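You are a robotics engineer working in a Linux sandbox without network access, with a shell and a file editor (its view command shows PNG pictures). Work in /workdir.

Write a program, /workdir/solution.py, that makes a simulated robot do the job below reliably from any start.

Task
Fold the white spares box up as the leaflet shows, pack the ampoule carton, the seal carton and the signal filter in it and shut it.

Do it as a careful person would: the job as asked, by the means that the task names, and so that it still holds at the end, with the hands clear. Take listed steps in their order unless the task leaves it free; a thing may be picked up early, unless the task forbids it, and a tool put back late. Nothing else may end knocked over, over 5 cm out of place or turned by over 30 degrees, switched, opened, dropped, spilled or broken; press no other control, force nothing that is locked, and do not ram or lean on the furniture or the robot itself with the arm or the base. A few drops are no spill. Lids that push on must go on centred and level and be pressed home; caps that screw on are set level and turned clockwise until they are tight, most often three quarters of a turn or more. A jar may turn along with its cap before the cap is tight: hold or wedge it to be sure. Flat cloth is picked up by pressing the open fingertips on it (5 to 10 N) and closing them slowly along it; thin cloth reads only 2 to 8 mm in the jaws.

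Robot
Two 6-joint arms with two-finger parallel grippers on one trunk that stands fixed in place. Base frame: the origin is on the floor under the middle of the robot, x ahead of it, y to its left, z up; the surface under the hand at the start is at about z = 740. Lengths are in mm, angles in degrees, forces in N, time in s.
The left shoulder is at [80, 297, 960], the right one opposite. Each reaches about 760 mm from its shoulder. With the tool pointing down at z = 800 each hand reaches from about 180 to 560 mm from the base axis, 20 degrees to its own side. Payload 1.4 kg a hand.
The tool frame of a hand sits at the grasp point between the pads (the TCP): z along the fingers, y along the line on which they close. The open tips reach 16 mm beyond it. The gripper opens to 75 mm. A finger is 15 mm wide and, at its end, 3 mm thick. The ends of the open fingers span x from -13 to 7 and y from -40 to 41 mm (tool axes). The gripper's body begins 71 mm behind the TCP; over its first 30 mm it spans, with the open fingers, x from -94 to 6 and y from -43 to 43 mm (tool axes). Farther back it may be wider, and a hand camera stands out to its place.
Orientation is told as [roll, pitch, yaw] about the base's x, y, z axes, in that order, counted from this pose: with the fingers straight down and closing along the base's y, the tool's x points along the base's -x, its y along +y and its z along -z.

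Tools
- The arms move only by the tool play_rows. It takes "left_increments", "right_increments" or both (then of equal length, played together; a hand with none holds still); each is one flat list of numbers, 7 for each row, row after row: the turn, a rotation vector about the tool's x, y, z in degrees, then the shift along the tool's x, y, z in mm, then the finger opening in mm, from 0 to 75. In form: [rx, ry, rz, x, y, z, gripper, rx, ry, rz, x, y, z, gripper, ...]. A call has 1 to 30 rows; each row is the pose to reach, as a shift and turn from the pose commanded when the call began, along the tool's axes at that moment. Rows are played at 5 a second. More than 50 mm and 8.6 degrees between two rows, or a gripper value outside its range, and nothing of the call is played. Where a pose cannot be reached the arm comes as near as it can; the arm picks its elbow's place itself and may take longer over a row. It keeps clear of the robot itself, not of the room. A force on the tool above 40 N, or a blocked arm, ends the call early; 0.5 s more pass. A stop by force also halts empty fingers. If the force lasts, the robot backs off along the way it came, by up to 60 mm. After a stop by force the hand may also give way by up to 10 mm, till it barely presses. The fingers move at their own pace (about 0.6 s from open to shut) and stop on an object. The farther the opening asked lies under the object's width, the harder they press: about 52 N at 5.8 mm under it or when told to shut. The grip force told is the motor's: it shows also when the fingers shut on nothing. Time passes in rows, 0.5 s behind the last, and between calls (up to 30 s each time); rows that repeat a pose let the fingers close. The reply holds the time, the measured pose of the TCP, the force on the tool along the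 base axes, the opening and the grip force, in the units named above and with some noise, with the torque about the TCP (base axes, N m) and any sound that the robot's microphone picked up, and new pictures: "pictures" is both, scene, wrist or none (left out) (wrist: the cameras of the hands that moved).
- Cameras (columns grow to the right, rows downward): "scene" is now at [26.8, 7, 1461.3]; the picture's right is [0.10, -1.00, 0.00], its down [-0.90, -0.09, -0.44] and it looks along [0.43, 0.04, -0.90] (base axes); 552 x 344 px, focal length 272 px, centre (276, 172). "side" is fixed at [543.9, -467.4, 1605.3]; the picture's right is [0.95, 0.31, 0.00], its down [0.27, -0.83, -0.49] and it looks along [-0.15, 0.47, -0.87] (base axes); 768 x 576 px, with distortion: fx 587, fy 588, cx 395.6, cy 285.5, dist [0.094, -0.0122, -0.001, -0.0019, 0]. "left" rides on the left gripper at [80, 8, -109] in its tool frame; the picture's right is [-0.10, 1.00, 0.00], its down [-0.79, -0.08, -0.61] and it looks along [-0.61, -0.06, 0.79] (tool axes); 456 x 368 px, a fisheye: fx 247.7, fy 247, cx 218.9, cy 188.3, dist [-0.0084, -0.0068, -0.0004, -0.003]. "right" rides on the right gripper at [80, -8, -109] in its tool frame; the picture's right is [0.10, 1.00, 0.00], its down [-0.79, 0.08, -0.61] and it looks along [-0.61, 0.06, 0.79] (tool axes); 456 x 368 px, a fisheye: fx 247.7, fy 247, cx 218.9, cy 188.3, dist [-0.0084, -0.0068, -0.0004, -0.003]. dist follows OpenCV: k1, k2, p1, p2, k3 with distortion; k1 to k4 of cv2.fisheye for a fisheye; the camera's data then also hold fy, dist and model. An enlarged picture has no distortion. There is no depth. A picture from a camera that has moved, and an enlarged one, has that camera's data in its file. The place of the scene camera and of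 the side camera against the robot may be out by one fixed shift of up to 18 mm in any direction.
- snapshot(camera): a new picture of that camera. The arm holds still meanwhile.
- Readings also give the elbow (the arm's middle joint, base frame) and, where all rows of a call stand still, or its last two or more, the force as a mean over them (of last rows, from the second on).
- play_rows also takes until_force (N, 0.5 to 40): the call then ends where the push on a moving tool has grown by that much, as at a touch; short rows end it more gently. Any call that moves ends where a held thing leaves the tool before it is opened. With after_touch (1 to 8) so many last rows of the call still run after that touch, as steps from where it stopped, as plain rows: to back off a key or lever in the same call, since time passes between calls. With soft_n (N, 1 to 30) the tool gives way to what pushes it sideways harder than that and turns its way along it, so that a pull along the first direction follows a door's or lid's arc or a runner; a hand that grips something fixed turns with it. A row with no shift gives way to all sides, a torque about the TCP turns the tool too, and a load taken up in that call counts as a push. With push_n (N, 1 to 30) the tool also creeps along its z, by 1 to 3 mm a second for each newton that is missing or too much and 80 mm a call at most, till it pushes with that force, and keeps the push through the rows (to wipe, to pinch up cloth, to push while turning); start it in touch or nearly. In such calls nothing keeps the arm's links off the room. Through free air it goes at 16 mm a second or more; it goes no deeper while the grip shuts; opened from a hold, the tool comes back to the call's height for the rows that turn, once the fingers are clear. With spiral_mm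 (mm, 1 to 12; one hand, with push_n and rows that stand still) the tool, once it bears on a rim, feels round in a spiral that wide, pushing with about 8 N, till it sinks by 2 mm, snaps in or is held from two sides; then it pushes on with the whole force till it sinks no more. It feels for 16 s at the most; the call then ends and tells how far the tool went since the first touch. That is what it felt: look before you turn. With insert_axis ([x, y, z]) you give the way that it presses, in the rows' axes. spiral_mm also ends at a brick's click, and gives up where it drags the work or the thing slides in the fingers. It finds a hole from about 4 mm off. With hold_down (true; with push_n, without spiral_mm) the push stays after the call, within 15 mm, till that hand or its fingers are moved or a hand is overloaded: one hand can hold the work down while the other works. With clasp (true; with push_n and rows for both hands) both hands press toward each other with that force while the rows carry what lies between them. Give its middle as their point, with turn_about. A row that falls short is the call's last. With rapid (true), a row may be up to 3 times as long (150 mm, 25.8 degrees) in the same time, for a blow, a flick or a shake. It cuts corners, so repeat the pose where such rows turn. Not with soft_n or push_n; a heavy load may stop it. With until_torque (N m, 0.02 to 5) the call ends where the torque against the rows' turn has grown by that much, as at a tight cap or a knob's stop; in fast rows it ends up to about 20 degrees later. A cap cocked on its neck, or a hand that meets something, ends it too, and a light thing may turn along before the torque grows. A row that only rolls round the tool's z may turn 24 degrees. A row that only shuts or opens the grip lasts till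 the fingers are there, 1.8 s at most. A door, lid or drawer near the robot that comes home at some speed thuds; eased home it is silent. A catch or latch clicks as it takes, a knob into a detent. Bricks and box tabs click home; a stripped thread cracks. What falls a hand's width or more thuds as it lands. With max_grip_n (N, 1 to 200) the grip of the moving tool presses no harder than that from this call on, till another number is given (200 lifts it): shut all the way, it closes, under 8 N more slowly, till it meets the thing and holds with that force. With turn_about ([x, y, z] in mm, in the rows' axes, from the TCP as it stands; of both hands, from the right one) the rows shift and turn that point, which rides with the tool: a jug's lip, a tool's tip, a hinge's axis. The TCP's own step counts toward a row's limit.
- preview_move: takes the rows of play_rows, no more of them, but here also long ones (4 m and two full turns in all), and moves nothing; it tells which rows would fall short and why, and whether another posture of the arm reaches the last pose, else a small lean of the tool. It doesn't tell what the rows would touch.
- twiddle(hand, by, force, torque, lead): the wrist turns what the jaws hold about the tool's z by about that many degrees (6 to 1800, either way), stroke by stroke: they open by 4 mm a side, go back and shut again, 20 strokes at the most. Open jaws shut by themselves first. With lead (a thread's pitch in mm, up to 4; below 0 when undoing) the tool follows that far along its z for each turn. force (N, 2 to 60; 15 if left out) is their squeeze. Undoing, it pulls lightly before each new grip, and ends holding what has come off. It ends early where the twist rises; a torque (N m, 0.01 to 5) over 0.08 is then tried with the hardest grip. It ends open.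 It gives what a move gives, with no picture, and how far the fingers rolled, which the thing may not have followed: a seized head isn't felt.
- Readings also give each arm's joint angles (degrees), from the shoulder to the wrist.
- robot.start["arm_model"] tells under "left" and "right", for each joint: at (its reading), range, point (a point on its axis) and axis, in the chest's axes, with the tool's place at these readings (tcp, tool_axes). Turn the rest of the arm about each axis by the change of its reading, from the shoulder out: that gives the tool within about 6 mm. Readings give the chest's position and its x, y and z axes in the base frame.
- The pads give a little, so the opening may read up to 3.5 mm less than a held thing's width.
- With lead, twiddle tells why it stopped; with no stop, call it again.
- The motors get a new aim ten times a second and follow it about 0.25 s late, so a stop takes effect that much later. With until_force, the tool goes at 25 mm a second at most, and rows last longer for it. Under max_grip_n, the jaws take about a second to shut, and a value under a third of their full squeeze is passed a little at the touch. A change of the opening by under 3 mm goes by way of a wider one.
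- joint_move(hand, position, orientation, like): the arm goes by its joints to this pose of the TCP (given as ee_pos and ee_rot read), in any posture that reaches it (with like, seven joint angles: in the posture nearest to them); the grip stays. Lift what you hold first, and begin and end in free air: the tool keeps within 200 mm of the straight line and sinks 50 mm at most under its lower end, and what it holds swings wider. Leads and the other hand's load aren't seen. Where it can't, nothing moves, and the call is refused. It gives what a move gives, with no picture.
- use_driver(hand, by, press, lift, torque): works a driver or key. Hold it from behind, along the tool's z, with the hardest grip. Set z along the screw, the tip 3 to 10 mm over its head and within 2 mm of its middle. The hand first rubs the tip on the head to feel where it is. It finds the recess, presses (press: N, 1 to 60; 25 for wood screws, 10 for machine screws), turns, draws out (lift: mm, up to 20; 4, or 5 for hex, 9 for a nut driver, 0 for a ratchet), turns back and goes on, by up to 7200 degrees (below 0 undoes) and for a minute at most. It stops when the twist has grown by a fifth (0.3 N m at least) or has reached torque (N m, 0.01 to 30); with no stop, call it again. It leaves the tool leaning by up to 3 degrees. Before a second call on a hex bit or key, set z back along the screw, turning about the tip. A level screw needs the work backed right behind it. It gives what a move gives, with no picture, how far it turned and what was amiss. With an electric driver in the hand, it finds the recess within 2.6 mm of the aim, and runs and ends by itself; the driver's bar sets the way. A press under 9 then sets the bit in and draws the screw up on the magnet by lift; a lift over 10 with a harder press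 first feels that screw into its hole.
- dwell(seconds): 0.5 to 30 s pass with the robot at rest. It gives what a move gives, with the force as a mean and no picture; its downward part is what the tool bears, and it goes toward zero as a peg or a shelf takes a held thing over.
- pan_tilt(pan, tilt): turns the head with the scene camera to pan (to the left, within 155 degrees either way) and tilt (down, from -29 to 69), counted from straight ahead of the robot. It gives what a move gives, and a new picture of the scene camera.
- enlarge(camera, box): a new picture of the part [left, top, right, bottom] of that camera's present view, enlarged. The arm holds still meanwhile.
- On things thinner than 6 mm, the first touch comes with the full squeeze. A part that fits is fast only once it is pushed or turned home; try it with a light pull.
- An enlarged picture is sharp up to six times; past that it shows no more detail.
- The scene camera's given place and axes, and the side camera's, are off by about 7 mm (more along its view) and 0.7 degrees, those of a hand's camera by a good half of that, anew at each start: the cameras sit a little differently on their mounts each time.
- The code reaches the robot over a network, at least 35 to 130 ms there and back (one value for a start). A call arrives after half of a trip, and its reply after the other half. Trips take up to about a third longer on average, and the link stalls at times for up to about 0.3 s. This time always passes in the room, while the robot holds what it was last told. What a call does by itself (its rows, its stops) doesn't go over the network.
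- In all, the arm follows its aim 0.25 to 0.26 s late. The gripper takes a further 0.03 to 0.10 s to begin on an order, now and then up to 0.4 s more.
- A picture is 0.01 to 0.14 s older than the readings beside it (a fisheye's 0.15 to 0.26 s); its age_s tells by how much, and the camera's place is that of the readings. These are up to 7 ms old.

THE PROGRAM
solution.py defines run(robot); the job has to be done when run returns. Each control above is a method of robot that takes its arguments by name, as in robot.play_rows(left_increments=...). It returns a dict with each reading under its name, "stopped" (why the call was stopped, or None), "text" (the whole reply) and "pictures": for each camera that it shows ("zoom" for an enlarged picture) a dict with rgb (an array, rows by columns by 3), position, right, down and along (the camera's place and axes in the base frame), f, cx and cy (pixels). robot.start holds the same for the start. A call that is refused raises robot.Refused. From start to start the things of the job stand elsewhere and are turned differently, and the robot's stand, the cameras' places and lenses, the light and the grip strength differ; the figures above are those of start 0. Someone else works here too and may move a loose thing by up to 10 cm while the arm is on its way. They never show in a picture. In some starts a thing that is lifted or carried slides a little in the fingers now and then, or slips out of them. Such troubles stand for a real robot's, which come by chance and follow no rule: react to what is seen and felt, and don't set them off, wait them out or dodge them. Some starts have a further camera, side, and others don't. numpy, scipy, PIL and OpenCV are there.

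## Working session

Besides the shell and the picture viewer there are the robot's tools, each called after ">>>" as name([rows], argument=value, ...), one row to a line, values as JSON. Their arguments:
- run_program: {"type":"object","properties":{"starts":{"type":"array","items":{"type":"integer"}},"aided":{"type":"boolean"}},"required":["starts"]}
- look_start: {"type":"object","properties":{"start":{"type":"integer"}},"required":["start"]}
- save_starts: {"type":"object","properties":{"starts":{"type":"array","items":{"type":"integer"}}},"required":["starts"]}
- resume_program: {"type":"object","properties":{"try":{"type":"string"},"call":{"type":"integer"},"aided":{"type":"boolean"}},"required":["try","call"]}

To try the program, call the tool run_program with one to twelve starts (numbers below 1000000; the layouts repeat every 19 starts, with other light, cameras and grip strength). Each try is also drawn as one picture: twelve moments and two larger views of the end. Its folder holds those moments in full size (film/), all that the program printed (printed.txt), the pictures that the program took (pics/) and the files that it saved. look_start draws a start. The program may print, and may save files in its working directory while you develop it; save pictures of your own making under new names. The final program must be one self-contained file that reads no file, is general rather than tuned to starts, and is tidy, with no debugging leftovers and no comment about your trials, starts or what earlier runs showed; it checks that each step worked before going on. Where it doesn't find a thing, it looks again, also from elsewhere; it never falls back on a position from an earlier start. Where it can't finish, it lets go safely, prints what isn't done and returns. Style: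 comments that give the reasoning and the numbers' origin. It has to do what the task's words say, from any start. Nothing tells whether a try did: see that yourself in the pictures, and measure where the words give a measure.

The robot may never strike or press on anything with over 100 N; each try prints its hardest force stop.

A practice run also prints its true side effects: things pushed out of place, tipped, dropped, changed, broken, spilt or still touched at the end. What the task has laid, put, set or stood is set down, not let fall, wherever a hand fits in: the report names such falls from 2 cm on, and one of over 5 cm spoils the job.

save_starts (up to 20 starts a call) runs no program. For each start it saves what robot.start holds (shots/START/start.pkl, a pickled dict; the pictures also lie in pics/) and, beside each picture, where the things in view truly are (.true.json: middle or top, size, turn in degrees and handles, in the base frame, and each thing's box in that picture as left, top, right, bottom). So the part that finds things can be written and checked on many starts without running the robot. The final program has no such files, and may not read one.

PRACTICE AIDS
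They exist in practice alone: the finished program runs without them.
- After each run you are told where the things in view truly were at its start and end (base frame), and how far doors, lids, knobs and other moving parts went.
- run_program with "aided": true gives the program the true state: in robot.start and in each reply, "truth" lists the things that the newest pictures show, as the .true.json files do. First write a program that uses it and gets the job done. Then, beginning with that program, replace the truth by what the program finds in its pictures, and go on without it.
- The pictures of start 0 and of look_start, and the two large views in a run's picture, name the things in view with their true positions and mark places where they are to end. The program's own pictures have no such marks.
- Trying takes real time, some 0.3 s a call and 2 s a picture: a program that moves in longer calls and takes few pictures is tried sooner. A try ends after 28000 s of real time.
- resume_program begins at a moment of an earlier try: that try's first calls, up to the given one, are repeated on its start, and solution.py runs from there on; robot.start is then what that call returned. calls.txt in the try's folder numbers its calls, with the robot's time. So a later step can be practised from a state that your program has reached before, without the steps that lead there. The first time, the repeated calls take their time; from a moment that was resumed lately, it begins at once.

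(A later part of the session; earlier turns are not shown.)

```bash
cd /workdir && cat src/job.py; W=230 ./lv 71/58 'fold_in wing- lift' 12; cat t_w3.py
```

```text
# ---------------------------------------------------------------- seeing where things are
# Wrist roll (toward the other arm), lean to the side, lean ahead, height: wide turns make each joint's zero show.
SURVEY_POSES = [(0, 0, 0, 170), (-35, -22, 12, 110), (-70, 15, -15, 90), (-105, -20, 0, 130), (-135, 18, 15, 80),
                (-90, 25, 18, 60), (-60, -28, -12, 60), (-20, 26, -10, 110), (20, -25, 0, 70), (55, 20, 14, 90),
                (70, -15, -15, 120), (10, 0, 18, 50)]


class Sight:
    """What the robot knows of the box and what is around it, and how it looks."""

    def __init__(self, robot):
        self.rig = Rig(robot)
        self.box = self.around = self.scene = None
        self.scene_error = np.zeros(3), np.eye(3)
        self.items, self.fallen = {}, set()
        self.wary = 0       # more room (mm) that the hands ask for after a step has gone wrong

    # -- room for the hands
    def room(self, arm, pose, beside=None):
        """By how much (mm) a pose is within the arm's reach and clear of the platform, the leaflet and the other hand's pose."""
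        q, spare = arm.joints(pose)
        slack = np.minimum(q - arm.limits[:, 0], arm.limits[:, 1] - q).min()
        p, R = arm.chain(q)[:2]
        points = p + HAND @ R.T
        platform = np.maximum(points[:, 0] - PLATFORM[-1, 0], points[:, 2] - PLATFORM[-1, 2]).min()
        foot = np.linalg.norm(points[:, :2] - arm.points[0, :2], axis=1).min() - 70
        tips = np.array([[0, side * (pose.gap / 2 + 3), 16] for side in (-1, 1)])
        leaflet = self.around.off_leaflet(pose.p + np.r_[HAND, tips] @ pose.R.T)
        room = min(spare - 10, 3 * slack, platform - 6, foot, leaflet)      # a degree of a joint is worth about 3 mm
        if pose.push[2] < 0:    # there must be table under a push, and the wrist counts as blocked from 3 N m on
            room = min(room, self.around.on_table(pose.p + pose.R @ pose.at), 20 * (3 - abs(arm.torques(q, pose.push, pose.at)[0][3])))
        if beside is not None:      # the robot's guard stops the arms with their axes about 140 mm apart
            room = min(room, cdist(arm.forearm(pose), self.rig.other(arm).forearm(beside)).min() - 155)
        return room

    def top_between(self, a, b, but=None):
        """The height that a fingertip must keep between two places. Beyond 65 mm aside only the hand's body can strike."""
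        if self.box is None:
            return TABLE + 50
        points = np.vstack([self.box.edges()] + [item.outline() for name, item in self.items.items() if name != but])
        way, offset = (b - a)[:2], (points - a)[:, :2]
        aside = np.linalg.norm(offset - np.clip(offset @ way / (way @ way + 1), 0, 1)[:, None] * way, axis=1)
        return max(TABLE, (points[:, 2] - np.interp(aside, [65, 75, 130, 140], [0, 55, 55, 300])).max())

    def fly(self, arm, pose):
        """An empty hand, over everything, to a pose in free air."""
        self.rig.travel(arm, pose, max(self.top_between(arm.goal.p, pose.p) + 50, TABLE + 100))

    def park(self, *arms):
        for arm in arms or self.rig.arms:
            if not arm.in_step or np.linalg.norm(arm.goal.p - arm.park().p) > 1:
                self.fly(arm, arm.park())

    def withdraw(self, arm, back=8):
        """After a stop: open, draw back along the fingers, stand the hand upright and lift it."""
        arm.trim = np.zeros(3)
        drawn = Pose(arm.p - back * arm.R[:, 2], arm.R, min(75, arm.gap + 40))
        upright = Pose(drawn.p + 20 * UP, tool_axes(-UP, arm.R[:, 0]), drawn.gap)
        self.rig.go(arm, Pose(arm.p, arm.R, drawn.gap), drawn, upright, max_grip_n=200)
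        self.rig.travel(arm, arm.goal.raised(50), 0)

    def stand_clear(self):
        """From wherever the hands are: let go and park them, the upper first. One may be in the other's way, so each has two tries."""
        for arm in sorted(self.rig.arms, key=lambda arm: -arm.p[2]) * 2:
            with suppress(Trouble):
                if arm.p[2] < TABLE + 175 and np.linalg.norm(arm.p - arm.park().p) > 30 or not arm.in_step:
                    self.withdraw(arm, np.interp(-arm.R[2, 2], [cos(45), cos(20)], [130, 8]))
                self.park(arm)

    def watch(self, arm, point):
        """Stand a hand aside, with its camera looking at a point where the other hand is to work."""
        R = tool_axes([0.25, -arm.side, -0.6], UP)
        poses = [Pose(np.array([x, point[1] + arm.side * aside, TABLE + 170]), R, 75) for aside in (340, 300) for x in (300, 340)]
        pose = next((pose for pose in poses if self.room(arm, pose) > 5), arm.park())
        if np.linalg.norm(pose.p - arm.goal.p) > 30:
            self.fly(arm, pose)

    # -- the first look round
    def scene_view(self, point=None, width=0):
        """A picture of the scene camera, or one enlarged to this width (mm) around a point."""
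        if point is None:
            view = View(self.rig.call('snapshot', camera='scene')['pictures']['scene'], (2, 0.15))
        else:
            middle, half = self.scene.project(point), np.array([0.5, 0.33]) * width * self.scene.f / np.linalg.norm(point - self.scene.p)
            size = self.scene.rgb.shape[1::-1]
            corners = np.r_[middle - half, middle + half].clip(0, size * 2).astype(int).tolist()
            view = View(self.rig.call('enlarge', camera='scene', box=corners)['pictures']['zoom'], (2, 0.15))
        view.p, view.R = view.p + self.scene_error[0], self.scene_error[1] @ view.R
        return self.rig.covered(view, 3)

    def survey(self):
        """Find the blank, the table and the leaflet. The blank, whose size is known, sets the scene camera right."""
        self.park()
        for pan, tilt in ((0, 62), (0, 55), (12, 60), (-12, 60)):
            self.rig.call('pan_tilt', pan=pan, tilt=tilt)
            self.scene = view = self.scene_view()
            p, R, view.doubt = view.p, view.R, (12, 0.7)
            box = find_blank(view)
            if box is not None:
                with suppress(Trouble):
                    self.around, self.box = Surroundings(view, box), box
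                    self.scene_error = view.p - p, view.R @ R.T
                    log('survey', box.o, box.yaw, 'leaflet', self.around.foot, 'edge', self.around.table[:, 0, 0].min(), T())  # DEV
                    return
        raise Trouble('the blank and the leaflet were not found')

    def sighting(self, arm, roll, aside, ahead, height, spread):
        """Where the hand's camera truly is in one pose, by a picture of the flat blank. None if that cannot be told."""
        outline = self.box.edges()[EDGE_BEYOND < 0][::3]
        R = rv([arm.side * aside, ahead, 0]) @ rv([0, 0, arm.side * roll]) @ DOWN
        choices = [Pose(np.array([x, arm.side * y, TABLE + height]), R, 0) for x in (270, 310, 350, 390) for y in range(-120, 301, 60)]

        def in_view(pose):
            p, axes = arm.camera(pose.p, pose.R, arm.error)
            d = (outline - p) @ axes
            return np.sum((abs(d[:, 0]) < 0.9 * d[:, 2]) & (abs(d[:, 1] + 0.15 * d[:, 2]) < 0.6 * d[:, 2]))

        pose = next((pose for pose in sorted(choices, key=in_view, reverse=True) if self.room(arm, pose) > 15), None)
        if pose is None:
            return None
        self.rig.travel(arm, pose, TABLE + 60)
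        self.rig.rest()
        view = self.rig.hand_view(arm, (25, 4), margin=10)
        with suppress(ValueError):      # no edge in view
            aim(view, self.box, spread)
            information = fit([view], self.box, reaches=(20, 14, 10, 6, 4, 3, 2, 2))
            shown, due = support(view, self.box, reach=0.5)
            if due > 80 and shown > 0.7 * due:      # where the blank juts out over the pale floor, its edges do not show
                return arm.q, arm.weight, view.p, view.R, information

    def calibrate(self, arm):
        """Learn an arm's errors. That holds only if the blank lay still meanwhile."""
        for _ in range(3):
            sightings, arm.error = [], np.zeros(len(UNKNOWN))
            for pose in SURVEY_POSES:
                sighting = self.sighting(arm, *pose, spread=6 if len(sightings) > 3 else 13)
                if sighting is not None:
                    sightings.append(sighting)
                    arm.calibrate(sightings)
            log('cal', arm.name, len(sightings), 't%.0f' % Count.clock, T())  # DEV
            self.park(arm)
            before = self.box
            self.search({})
            if self.box.distance(before) < 6 and len(sightings) >= 7:
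                return
        raise Trouble('the %s arm could not be calibrated' % arm.name)

    # -- keeping track of the box
    def match(self, views, loose):
        """Fit the box to these views. It may have slid by 3 cm under the hands."""
        keep(self, views, loose)  # DEV
        box = likeliest(views, self.box, loose, 32, 6)
        folds = {name: 2 for name in NAMES[1:] if abs(box.angle[name]) > 3} | dict.fromkeys(loose, 6)
        fit(views, box, place=(4, 1.5), tilt=(0.8, 0.2), folds=folds, reaches=(7, 5, 3, 2, 2))
        seen(box, views)  # DEV
        counts = [np.sum([support(view, box, only, 1) for view in views], 0) for only in (None, ~moving_with(loose))]
        if not any(due > 50 and shown > 0.5 * due for shown, due in counts):
            raise Trouble('the box is not where it was thought to be')
        self.box = box

    def look(self, arm, loose={}):
        """Bring the box's place and creases up to date, for the sake of one hand."""
        rig = self.rig
        rig.rest()
        # What error this arm has left is put on the box, so that it cancels when the hand reaches for it.
        self.match([rig.hand_view(arm, (0.3, 0.1)), rig.hand_view(rig.other(arm), (3, 0.5)), self.scene_view(self.box(0, 50, 30), 620)], loose)

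    def search(self, loose):
        """Find the box anew: someone may have moved it by 10 cm. First with the arms out of the way, then with their cameras too."""
        before = self.box
        for helpers in ([], self.rig.arms):
            self.box = before
            for arm in helpers:
                self.watch(arm, before(0, 50, 0))
                self.rig.rest()
            whole, aside = self.scene_view(), [self.rig.hand_view(arm, (3, 0.5)) for arm in helpers]
            for _ in range(3):
                self.box = likeliest([whole] + aside, self.box, loose, 120, 24)
                with suppress(Trouble):
                    close = self.scene_view(self.box(0, 50, 30), 700)
                    close.doubt = (0, 0)
                    return self.match([close] + aside, loose)
        raise Trouble('the box was not found')

    # -- finding the items
    def note(self, view, name):
        """An item as a view shows it, or None."""
        item = find_item(view, name, self.around, self.items, name in self.fallen)
        if item is not None:
            self.items[name] = item
            noted(item)  # DEV
        return item

    def spot(self, arm, name):
        self.rig.rest()
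        return self.note(self.rig.hand_view(arm, (0, 0)), name)

    def locate(self, name):
        """Find an item: where it was, where the scene picture has its colour, then with each hand from several places."""
        def by_scene(places):
            return any(self.note(self.scene_view(p, 260), name) for p in places)

        def by_hand(arm, places):
            for x, y in places:
                p = np.array([x, arm.side * y, TABLE + 190.0])
                with suppress(Trouble):
                    self.fly(arm, arm.eased(Pose(p, DOWN, 75).raised(max(0, self.top_between(p, p) + 50 - p[2]))))
                    if self.spot(arm, name):
                        return True
            self.stand_clear()

        self.stand_clear()
        known, corner = [self.items.pop(name).p] if name in self.items else [], [(250, 520)]        # which a parked hand hides
        if not (by_scene(known) or any(by_hand(self.rig.arms[int(y < 0)], [(np.clip(x - 40, 230, 380), abs(y))]) for x, y, _ in known)
                or by_scene(item_guesses(self.scene_view(), name, self.around))
                or any(by_hand(arm, places) for places in (corner, [(230, 430), (350, 360), (230, 230), (350, 180), (230, 40)]) for arm in self.rig.arms)):
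            raise Trouble('the %s was not found' % name)
        return self.items[name]
fold_in wing- lift 32 room 27
 look49 153/211 114/127 302/372 [364.1 -70.6 -0.3] y22.3 fw=91 bw=41 w+=93 TRUE fw=90 bw=42 w-=1 fl=-1 | 368 -73 741 y23 t0
 > play_rows left hand out of reach, approached as far as the arm can: row 1 (row 1: the arm would meet the robot's body; short by 6.0 mm and 0.0 degrees)
TROUBLE the left hand was stopped on its way fw=90 bw=42 w-=1 fl=-1 | 369 -73 741 y23 t0
 resync left [-0.4 1.3 1.7]
 look50 419/527 [371.7 -83.7 -0.1] y19.5 fw=91 bw=37 lid=2 w-=2 w+=93 TRUE fw=90 fl=-1 | 375 -86 741 y20 t0
fold_in wing- lift 32 room 18
 look51 151/204 115/132 326/396 [372.2 -84.8 -0.1] y20.3 fw=91 bw=39 w-=1 w+=93 TRUE fw=90 bw=40 w-=1 fl=-1 | 376 -87 741 y21 t0
 > play_rows left hand out of reach, approached as far as the arm can: row 1 (row 1: the arm would meet the robot's body; short by 6.0 mm and 0.0 degrees)
TROUBLE the left hand was stopped on its way fw=90 bw=40 w-=1 fl=-1 | 376 -87 741 y21 t0
 resync left [ 0.8 -0.8 1.3]
 look52 439/532 [379.2 -98. -0.2] y17.9 fw=91 bw=37 w+=93 TRUE fw=90 fl=-1 | 383 -100 741 y19 t0
exec(open('/workdir/ld.py').read())
def log(*a): pass
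class Stop(Exception): pass
for back in (38,44):
  for st in (59,60,61,62,64,65,69,72,73,75,78):
    job=unplain(pickle.load(open('runs/066_start%d/mark_crease_lid.pkl'%st,'rb'))['job']); job.wary=0
    job.box=Box(HOME[0],HOME[1]*job.box.flip,90-90*job.box.flip,job.box.angle).copy(back=back)
    def mv(t): job.box=t; out.append('*'); return True
    job.move_box=mv; out=[]
    arr=job.arrange
    def arrange(poses,options,**k):
        t=time.time(); o=arr(poses,options,**k); out.append('(%d %d y%d) lift %d room %d fits %d %.1fs |'%(*job.box.o[:2],job.box.yaw,o[0],min(job.room(*p) for p in poses(job.box,*o)),job.fits(job.box),time.time()-t)); raise Stop
    job.arrange=arrange
    for name,rest,turned in (('wing+',92,22),('wing-',92,22),('flap',58,0)):
        try: job.fold_in(name,rest,turned)
        except Stop: job.box.angle[name]=rest
    print(back,st,' '.join(out))
```

```bash
cd /workdir && for s in 63 67; do echo "=== $s"; W=230 ./lv 71/$s 'MARK raise_back' 45; done
```

```text
=== 63
MARK raise_back 534 914.6
arrange () fine False fits 60 target [385. -85.] 7.499999999999999 score 12
move_box right ['side+', -20, -1] room 30
 resync right [-0.5 0.5 4. ]
 look44 260/323 248/301 404/487 [362.1 -45.2 -0.2] y0.7 fw=90 TRUE fw=90 | 361 -61 741 y0 t0
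 look45 279/327 185/230 408/504 [383.8 -82.4 -0.4] y7.1 fw=90 TRUE fw=90 | 383 -97 742 y7 t0
 look46 135/209 82/143 439/546 [382.7 -85.1 -0.1] y7.2 fw=91 TRUE | 383 -97 742 y7 t0
lifted r t953 [-87.9 -18.2 76.7] F [-3.9 0.8 -1.2] g 2.4 52.1 fw=90 bw=2 | 390 -93 772 y7 t15
under l t954 [-41.2 298.3 13.1] F [ 0.3 -0.5 -0.3] g 0.2 39.2 fw=90 bw=2 | 390 -93 772 y7 t15
off l t956 [-41.2 298.5 12.8] F [ 0.3 0.2 -1.3] g 0.2 39.1 fw=90 bw=3 lid=3 w+=1 | 385 -97 744 y6 t2
held l t962 [-41.3 298.5 12.8] F [ 0.3 1.3 -0.6] g 0.2 38.9 fw=90 bw=4 | 386 -99 741 y7 t0
 look47 98/195 165/209 333/399 [386. -85.7 -0.3] y6.9 fw=91 bw=4 lid=4 TRUE fw=90 bw=4 | 386 -99 741 y7 t0
up l t979 [-0.4 76.1 57.5] F [-3.9 11.9 5.7] g 0.2 39.1 fw=90 bw=23 lid=117 | 388 -103 741 y5 t0
 look48 182/303 5/104 224/443 [387.6 -88.8 -0.6] y5.8 fw=91 bw=12 lid=16 TRUE fw=90 bw=10 lid=67 | 387 -103 741 y5 t0
arrange () fine True fits 67 target [395. -85.] 7.499999999999999 score 19
 look49 26/238 99/158 311/553 [389.7 -89.3 -0.2] y5.6 fw=91 bw=17 lid=-2 TRUE bw=10 lid=67 w+=1 fl=-1 | 387 -103 741 y5 t0
held l t1021 [-41.2 297.2 11.3] F [ 1.3 0.6 -1.8] g 0.2 38.6 fw=90 bw=10 lid=67 | 387 -103 741 y5 t0
 look50 51/243 96/190 232/406 [390.3 -89.6 -0.2] y5.8 fw=90 bw=7 lid=7 TRUE fw=90 bw=10 lid=67 | 387 -103 741 y5 t0
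up l t1038 [-0.4 74.8 56.5] F [-1.3 9.4 1. ] g 0.2 38.3 fw=90 bw=17 lid=124 fl=-1 | 387 -103 741 y5 t0
 look51 158/273 28/101 225/442 [387.7 -89.6 -0.3] y5.9 fw=91 bw=12 lid=15 TRUE fw=90 bw=10 lid=72 | 387 -104 741 y5 t0
arrange () fine True fits 67 target [ 405. -100.] 7.499999999999999 score 26
 look52 23/237 98/160 306/549 [389.8 -90.1 -0.1] y5.7 fw=91 bw=17 lid=-2 TRUE bw=10 lid=72 w+=1 fl=-1 | 387 -104 741 y5 t0
held l t1079 [-40.8 297.1 12.6] F [ 0.2 1.6 -0.6] g 0.2 38.7 fw=90 bw=10 lid=72 | 387 -104 741 y5 t0
 look53 45/243 95/190 227/405 [390.7 -90.4 -0.2] y5.9 fw=90 bw=7 lid=7 TRUE fw=90 bw=10 lid=72 | 387 -104 741 y5 t0
up l t1096 [-0.8 75.8 56.7] F [-1.1 7.7 2.6] g 0.2 39.2 fw=90 bw=16 lid=125 fl=-1 | 387 -104 741 y5 t0
 look54 160/273 27/101 226/442 [388. -90.6 -0.4] y5.9 fw=91 bw=12 lid=16 TRUE fw=90 bw=10 lid=72 | 387 -105 741 y6 t0
arrange () fine True fits 67 target [ 405. -100.] 7.499999999999999 score 26
 look55 28/248 96/154 306/550 [389.8 -90.9 -0.2] y5.9 fw=91 bw=16 TRUE bw=10 lid=72 w+=1 fl=-1 | 387 -105 741 y6 t0
held l t1138 [-41.6 298.7 12.5] F [ 0.8 1. -0.8] g 0.2 39.0 fw=90 bw=10 lid=72 | 387 -105 741 y6 t0
 look56 52/249 89/189 230/409 [391. -91.4 -0.1] y6.1 fw=90 bw=6 lid=8 TRUE fw=90 bw=10 lid=72 | 387 -105 741 y6 t0
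up l t1154 [-0.8 75.3 57.3] F [-1. 8.4 3.1] g 0.2 39.4 fw=90 bw=16 lid=124 fl=-1 | 387 -105 741 y6 t0
 look57 156/268 30/101 224/441 [387.7 -92.1 -0.4] y6.1 fw=91 bw=13 lid=16 TRUE fw=90 bw=10 lid=72 | 387 -106 741 y6 t0
Traceback (most recent call last):
 File "solution.py", line 2291, in run
 getattr(job, f)()
 ~~~~~~~~~~~~~~~^^
 File "solution.py", line 1987, in raise_back
 self.attempt(action, lambda: self.box.angle['back'] > 33, loose)
 ~~~~~~~~~~~~^^^^^^^^^^^^^^^^^^^^^^^^^^^^^^^^^^^^^^^^^^^^^^^^^^^^
 File "solution.py", line 1257, in attempt
 raise Trouble(reason)
<run_path>.Trouble: it did not come out right

END t1192 fw=90 | 387 -106 741 y6 t0
=== 67
MARK raise_back 394 698.2
arrange () fine False fits 67 target [395. -85.] 7.499999999999999 score 11
move_box right ['side-', 20, -1] room 30
 look30 188/209 240/287 130/132 [361.3 -62.8 -0.7] y0.3 fw=91 TRUE fw=90 | 367 -54 741 y1 t0
 look31 203/236 253/301 165/172 [393.6 -84.6 -0.8] y7.3 fw=91 TRUE fw=90 | 398 -74 741 y8 t0
arrange () fine True fits 73 target [395. -85.] 7.499999999999999 score 11
 look32 108/209 88/154 473/543 [394. -87.3 0.5] y7.5 fw=91 TRUE | 398 -74 741 y8 t0
lifted r t733 [-86.3 -17.2 76.2] F [ 2.6 2.4 -0.4] g 2.0 56.8 fw=90 bw=2 | 403 -71 772 y8 t15
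under l t734 [-42.4 298.4 12. ] F [ 0.6 0.6 -2.2] g 0.2 40.2 fw=90 bw=2 | 403 -71 772 y8 t15
off l t736 [-42.5 298.2 12.5] F [ 0.8 0.1 -0.9] g 0.2 40.2 fw=90 bw=3 lid=3 w+=1 | 402 -75 744 y8 t1
held l t742 [-42.7 298.4 12.2] F [ 0.1 2. -1.4] g 0.2 39.9 fw=90 bw=4 | 402 -78 741 y8 t0
 look33 80/186 156/201 352/402 [398.1 -88.3 0.2] y7.3 fw=90 bw=4 lid=3 TRUE fw=90 bw=4 | 402 -78 741 y8 t0
up l t758 [ 1.5 78.1 58.5] F [-2.1 12.5 3.8] g 0.2 40.3 fw=90 bw=30 lid=111 | 404 -81 741 y7 t0
 look34 171/320 44/170 255/441 [400.2 -90.6 -0.6] y6.3 fw=91 bw=12 lid=7 TRUE fw=90 bw=12 lid=63 | 404 -82 741 y7 t0
arrange () fine True fits 80 target [ 395. -100.] 7.499999999999999 score 19
 look35 54/258 97/162 347/539 [403.1 -90.8 -0.1] y6.1 fw=91 bw=16 TRUE bw=12 lid=63 w+=1 fl=-1 | 404 -82 741 y7 t0
held l t798 [-42.1 298.4 11.9] F [ 0.9 -0.2 -1.3] g 0.2 40.0 fw=90 bw=12 lid=63 | 404 -82 741 y7 t0
 look36 59/226 79/181 263/413 [400.8 -91.4 -0.2] y6.3 fw=90 bw=6 lid=8 TRUE fw=90 bw=12 lid=63 | 404 -82 741 y7 t0
up l t815 [ 0.4 77.5 57. ] F [1.1 9. 2.7] g 0.2 39.7 fw=90 bw=20 lid=121 fl=-2 | 404 -82 741 y7 t0
 look37 139/275 34/177 282/439 [400.1 -91.8 -0.2] y6.4 fw=92 bw=10 lid=9 TRUE fw=90 bw=13 lid=70 | 404 -82 741 y7 t0
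arrange () fine True fits 80 target [ 405. -100.] 7.499999999999999 score 26
 look38 65/256 96/162 353/535 [401.8 -92. 0. ] y6.2 fw=91 bw=8 lid=10 TRUE bw=13 lid=70 w+=1 fl=-1 | 404 -82 741 y7 t0
held l t857 [-39.3 297.8 10.7] F [ 0.3 1.2 -1.2] g 0.2 40.0 fw=90 bw=13 lid=70 | 404 -82 741 y7 t0
 look39 24/147 75/176 266/413 [401.1 -92. -0.3] y6.3 fw=90 bw=12 TRUE fw=90 bw=13 lid=70 | 404 -82 741 y7 t0
up l t874 [-1.1 77.9 56.9] F [-3.4 10.3 4.7] g 0.2 39.6 fw=90 bw=20 lid=121 fl=-2 | 404 -83 741 y7 t0
 look40 141/276 33/171 279/434 [400.3 -93. -0.2] y6.6 fw=92 bw=10 lid=9 TRUE fw=90 bw=13 lid=70 | 404 -83 741 y7 t0
arrange () fine True fits 79 target [ 405. -100.] 7.499999999999999 score 26
 look41 45/209 92/167 338/527 [401.4 -92.8 -0.1] y6.3 fw=91 bw=15 TRUE bw=13 lid=70 w+=1 fl=-1 | 404 -83 741 y7 t0
held l t916 [-41.6 298.5 10.3] F [ 0.1 0.9 -0.1] g 0.2 39.9 fw=90 bw=13 lid=70 | 404 -83 741 y7 t0
 look42 36/246 88/186 262/410 [400.5 -92.9 -0.2] y6.6 fw=90 bw=12 TRUE fw=90 bw=13 lid=70 | 404 -83 741 y7 t0
up l t933 [-0.9 77.3 56.9] F [-1. 9.8 3.7] g 0.2 40.4 fw=90 bw=19 lid=122 fl=-3 | 404 -83 741 y7 t0
 look43 144/291 13/118 247/431 [399.9 -93. -0.3] y6.5 fw=91 bw=13 lid=3 TRUE fw=90 bw=13 lid=70 | 404 -84 741 y7 t0
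Traceback (most recent call last):
 File "solution.py", line 2291, in run
 getattr(job, f)()
 ~~~~~~~~~~~~~~~^^
 File "solution.py", line 1987, in raise_back
 self.attempt(action, lambda: self.box.angle['back'] > 33, loose)
 ~~~~~~~~~~~~^^^^^^^^^^^^^^^^^^^^^^^^^^^^^^^^^^^^^^^^^^^^^^^^^^^^
 File "solution.py", line 1257, in attempt
 raise Trouble(reason)
<run_path>.Trouble: it did not come out right

END t970 fw=90 | 404 -84 741 y7 t0
```

```bash
cd /workdir && for s in 57 58 59 60 63 66 67 68 70 71 72 74; do echo "=== $s"; sed -n '/MARK raise_back/,/MARK fold_lid/p' runs/071_start$s/log.txt | grep -E "^(held|up) " | head -2 | cut -c1-220; done; ls runs/071_start63 | head -80 | tr '\n' ' '; sed -n '/MARK raise_back/,$p' runs/071_start63/calls.txt | head -0; sed -n '555,575p' runs/071_start63/calls.txt | cut -c1-200
```

```text
=== 57
held r t849 [ 40.7 297.8  12.1] F [-0.2  0.4 -1.3] g 0.1 35.1 s-=89 s+=90 fe-=90 fe+=90 be-=90 be+=91 fw=90 top=80 iw=100 bw=4 | 396 93 741 y173 t0
up r t866 [-0.  79.6 46. ] F [ 2.9 10.1  3. ] g 0.1 35.3 s-=89 s+=90 fe-=90 fe+=90 be-=92 be+=92 fw=90 top=80 iw=100 bw=91 | 396 94 741 y173 t0
=== 58
held l t869 [-40.6 297.6  12. ] F [ 0.6  1.2 -1. ] g 0.0 43.7 s-=91 s+=89 fe-=90 fe+=90 be-=91 be+=88 fw=90 top=80 iw=99 bw=4 | 392 -87 741 y9 t0
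up l t886 [-0.4 80.7 52.3] F [-2.3 11.2  4.4] g 0.0 43.6 s-=91 s+=89 fe-=90 fe+=90 be-=96 be+=96 fw=90 top=80 iw=99 bw=91 lid=3 | 392 -87 741 y8 t0
=== 59
held l t989 [-40.5 297.5  11.1] F [ 1.2  0.8 -0.8] g 0.1 40.1 s-=90 s+=90 fe-=90 fe+=90 be-=88 be+=88 fw=90 top=80 iw=99 bw=4 | 374 -95 741 y8 t0
up l t1007 [-0.6 79.8 52.9] F [-2.4 10.5  3.6] g 0.1 40.4 s-=90 s+=90 fe-=90 fe+=90 be-=97 be+=97 fw=90 top=80 iw=99 bw=91 lid=3 | 374 -96 741 y8 t0
=== 60
held l t949 [-41.1 297.1  11. ] F [ 1.   0.8 -1. ] g 0.2 43.5 s-=91 s+=89 fe-=90 fe+=90 be-=91 be+=89 fw=90 top=79 iw=100 bw=4 | 381 -88 741 y9 t0
up l t967 [ 0.3 79.9 53.4] F [-1.3 12.3  6.7] g 0.2 42.7 s-=91 s+=89 fe-=90 fe+=90 be-=103 be+=102 fw=90 top=79 iw=100 bw=91 lid=4 | 381 -89 741 y9 t0
=== 63
held l t962 [-41.3 298.5  12.8] F [ 0.3  1.3 -0.6] g 0.2 38.9 s-=90 s+=90 fe-=90 fe+=90 be-=92 be+=88 fw=90 top=80 iw=99 bw=4 | 386 -99 741 y7 t0
up l t979 [-0.4 76.1 57.5] F [-3.9 11.9  5.7] g 0.2 39.1 s-=90 s+=90 fe-=90 fe+=90 be-=91 be+=88 fw=90 top=80 iw=99 bw=23 lid=117 | 388 -103 741 y5 t0
=== 66
held l t991 [-41.6 297.4  12.6] F [-0.3  0.8 -1.1] g 0.0 40.5 s-=91 s+=89 fe-=90 fe+=90 be-=92 be+=92 fw=90 top=80 iw=99 bw=4 | 398 -91 741 y8 t0
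up l t1009 [-1.6 79.  51.7] F [-2.7 10.3  3.9] g 0.0 41.0 s-=91 s+=89 fe-=90 fe+=90 be-=100 be+=100 fw=90 top=80 iw=99 bw=91 lid=5 | 398 -92 741 y8 t0
=== 67
held l t742 [-42.7 298.4  12.2] F [ 0.1  2.  -1.4] g 0.2 39.9 s-=91 s+=90 fe-=90 fe+=90 be-=91 be+=91 fw=90 top=80 iw=99 bw=4 | 402 -78 741 y8 t0
up l t758 [ 1.5 78.1 58.5] F [-2.1 12.5  3.8] g 0.2 40.3 s-=91 s+=90 fe-=90 fe+=90 be-=91 be+=91 fw=90 top=80 iw=99 bw=30 lid=111 | 404 -81 741 y7 t0
=== 68
held l t839 [-40.4 298.1  11.8] F [-0.1  0.6 -0.9] g 0.1 44.5 s-=91 s+=90 fe-=90 fe+=90 be-=89 be+=92 fw=90 top=80 iw=98 bw=4 | 392 -97 741 y8 t0
up l t856 [-2.2 79.6 50.2] F [-2.8  9.8  2.9] g 0.1 44.7 s-=91 s+=90 fe-=90 fe+=90 be-=94 be+=94 fw=90 top=80 iw=98 bw=91 lid=2 | 392 -98 741 y7 t0
=== 70
held l t818 [-40.3 297.8  11.7] F [ 1.1  1.5 -1.2] g 0.0 40.7 s-=91 s+=90 fe-=90 fe+=90 be-=91 be+=91 fw=90 top=80 iw=99 bw=4 | 386 -104 741 y8 t0
up l t835 [-0.4 79.3 54. ] F [-2.3 10.5  2.8] g 0.0 41.2 s-=90 s+=90 fe-=90 fe+=90 be-=99 be+=100 fw=90 top=80 iw=99 bw=91 lid=6 | 386 -104 741 y8 t0
=== 71
held l t805 [-40.6 298.6  11.8] F [ 0.5  0.9 -1.4] g 0.0 38.2 s-=90 s+=90 fe-=90 fe+=90 be-=90 be+=92 fw=90 top=80 iw=99 bw=4 | 384 -95 741 y7 t0
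up l t821 [-1.1 80.1 53.3] F [-2.1  9.9  2.8] g 0.0 38.1 s-=90 s+=90 fe-=90 fe+=90 be-=99 be+=99 fw=90 top=80 iw=99 bw=91 lid=4 | 384 -95 741 y7 t0
=== 72
held l t971 [-40.5 298.8  11.6] F [ 0.6  1.4 -0.5] g 0.1 38.6 s-=90 s+=89 fe-=90 fe+=90 be-=91 be+=89 fw=90 top=79 iw=100 bw=4 | 399 -98 741 y7 t0
up l t989 [-0.1 80.  52.1] F [-1.3 10.   2.6] g 0.1 38.9 s-=90 s+=89 fe-=90 fe+=90 be-=94 be+=94 fw=90 top=79 iw=100 bw=91 lid=4 | 399 -99 741 y7 t0
=== 74
held l t824 [-39.6 298.6  11.4] F [ 0.6  1.2 -0.8] g 0.2 43.5 s-=91 s+=89 fe-=90 fe+=90 be-=92 be+=90 fw=90 top=80 iw=99 bw=4 | 404 -103 741 y7 t0
up l t841 [-0.3 78.9 51.7] F [-3.2 11.4  2.7] g 0.2 44.1 s-=90 s+=89 fe-=90 fe+=90 be-=100 be+=100 fw=90 top=80 iw=99 bw=91 lid=5 | 404 -104 741 y7 t0
calls.txt film film.png fit001.jpg fit002.jpg fit003.jpg fit004.jpg fit005.jpg fit006.jpg fit007.jpg fit008.jpg fit009.jpg fit010.jpg fit011.jpg fit012.jpg fit013.jpg fit014.jpg fit015.jpg fit016.jpg fit017.jpg fit018.jpg fit019.jpg fit020.jpg fit021.jpg fit022.jpg fit023.jpg fit024.jpg fit025.jpg fit026.jpg fit027.jpg fit028.jpg fit029.jpg fit030.jpg fit031.jpg fit032.jpg fit033.jpg fit034.jpg fit035.jpg fit036.jpg fit037.jpg fit038.jpg fit039.jpg fit040.jpg fit041.jpg fit042.jpg fit043.jpg fit044.jpg fit045.jpg fit046.jpg fit047.jpg fit048.jpg fit049.jpg fit050.jpg fit051.jpg fit052.jpg fit053.jpg fit054.jpg fit055.jpg fit056.jpg fit057.jpg log.txt mark_prepare.pkl mark_raise_back.pkl mark_raise_sides.pkl mark_roll_front.pkl mark_turn_ears_in.pkl pics printed.txt solution.py views.pkl 555 943.3 s enlarge
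556 946.0 s play_rows
557 949.3 s play_rows
558 951.3 s play_rows
559 952.7 s play_rows
560 954.0 s play_rows
561 956.2 s play_rows
562 959.8 s play_rows
563 961.6 s play_rows
564 962.6 s dwell
565 962.7 s snapshot
566 962.7 s snapshot
567 962.8 s enlarge
568 967.5 s play_rows
569 968.8 s play_rows
570 970.2 s play_rows
571 971.6 s play_rows
572 972.9 s play_rows
573 974.5 s play_rows
574 975.9 s play_rows
575 977.2 s play_rows
```

```bash
cd /workdir; cat src/box.py | head -75
```

```text
# ---------------------------------------------------------------- the box
# The blank in its own frame: u across, v from the front wall to the lid, w up from the card's middle plane.
# The outline was measured on rectified pictures of the flat blank.
TABLE, CARD = 740.0, 3.0


def both_halves(half):
    return half + [(-u, v) for u, v in half[::-1]]


def mirrored(points, su):
    return [(su * u, v) for u, v in points]


# name: (parent, a point of the crease, the way from the crease into the panel, outline)
PANELS = {
    'base': (None, (0, 0), (0, 1), both_halves([(101.5, -81.5), (101.5, -78), (101.5, 78), (101.5, 81.5)])),
    'front': ('base', (0, -81.5), (0, -1), both_halves([(101.5, -81.5), (103, -87), (103, -129.5), (99.5, -129.5)])),
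    'top': ('front', (0, -129.5), (0, -1), both_halves([(99.5, -129.5), (99.5, -136.5)])),
    'inner': ('top', (0, -136.5), (0, -1), both_halves([(99.5, -136.5), (96, -180.2), (72.5, -180.2), (71, -183.2),
                                                         (39, -183.2), (37.5, -180.2)])),
    'back': ('base', (0, 81.5), (0, 1), both_halves([(101.5, 81.5), (101.5, 129.5), (97.2, 129.5)])),
    'lid': ('back', (0, 129.5), (0, 1), both_halves([(97.2, 129.5), (97.2, 135.3), (97.2, 275.6), (97.2, 282.7), (92, 282.7)])),
    'flap': ('lid', (0, 282.7), (0, 1), both_halves([(92, 282.7), (80, 322.3)])),
}
for su, tag in ((-1, '-'), (1, '+')):
    PANELS['side' + tag] = ('base', (su * 101.5, 0), (su, 0), mirrored(
        [(101.5, -78), (104.5, -78), (148, -78), (149.5, -78), (149.5, 78), (148, 78), (104.5, 78), (101.5, 78)], su))
    PANELS['front ear' + tag] = ('side' + tag, (su * 126, -78), (0, -1), mirrored(
        [(104.5, -78), (104.5, -136.4), (137.5, -136.4), (148, -116), (148, -78)], su))
    PANELS['back ear' + tag] = ('side' + tag, (su * 126, 78), (0, 1), mirrored(
        [(104.5, 78), (104.5, 132.7), (137.5, 132.7), (148, 113), (148, 78)], su))
    PANELS['wing' + tag] = ('lid', (su * 97.2, 205), (su, 0), mirrored(
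        [(97.2, 135.3), (104.5, 136.7), (113, 142.2), (121, 150.7), (129, 162.9), (137.2, 179), (137.2, 260), (97.2, 275.6)], su))
SLOTS = [mirrored([(36.2, -76.7), (73.8, -76.7), (73.8, -71.9), (36.2, -71.9)], su) for su in (-1, 1)]
NAMES = list(PANELS)


def inside(outline, uv):
    """Which of the points lie within the outline (crossing number)."""
    a = np.array(outline, float)
    b = np.roll(a, -1, 0)
    u, v = uv[:, :1], uv[:, 1:2]
    with np.errstate(divide='ignore', invalid='ignore'):
        crossing = ((a[:, 1] > v) != (b[:, 1] > v)) & (u < a[:, 0] + (v - a[:, 1]) * (b[:, 0] - a[:, 0]) / (b[:, 1] - a[:, 1]))
    return crossing.sum(1) % 2 == 1


def edge_samples(step=4.0):
    """Points along all edges: panel, place, outward normal, and the panel beyond it (-1 at a cut edge)."""
    rows = []
    for i, (parent, _, _, outline) in enumerate(PANELS.values()):
        for loop, sign in [(outline, 1)] + [(slot, -1) for slot in SLOTS if parent is None]:
            a = np.array(loop, float)
            b = np.roll(a, -1, 0)
            sign *= np.sign(np.sum(a[:, 0] * b[:, 1] - a[:, 1] * b[:, 0]))
            for p, q in zip(a, b):
                n = int(np.linalg.norm(q - p) / step)
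                if n == 0:
                    continue
                out = sign * unit([q[1] - p[1], p[0] - q[0]])
                beyond = [j for j, other in enumerate(PANELS.values())
                          if j != i and inside(other[3], ((p + q) / 2 + 0.2 * out)[None])[0]]
                if not beyond or NAMES[beyond[0]] == parent:        # a crease is listed once, with its child panel
                    rows += [(i, *(p + (q - p) * (k + 0.5) / n), 0, *out, 0, beyond[0] if beyond else -1) for k in range(n)]
    rows = np.array(rows)
    return rows[:, 0].astype(int), rows[:, 1:4], rows[:, 4:7], rows[:, 7].astype(int)


EDGE_PANEL, EDGE_POINT, EDGE_OUT, EDGE_BEYOND = edge_samples()
# CARRIES[i, j]: panel i moves when crease j is folded.
CARRIES = np.eye(len(NAMES), dtype=bool)
for i, name in enumerate(NAMES[1:], 1):
```

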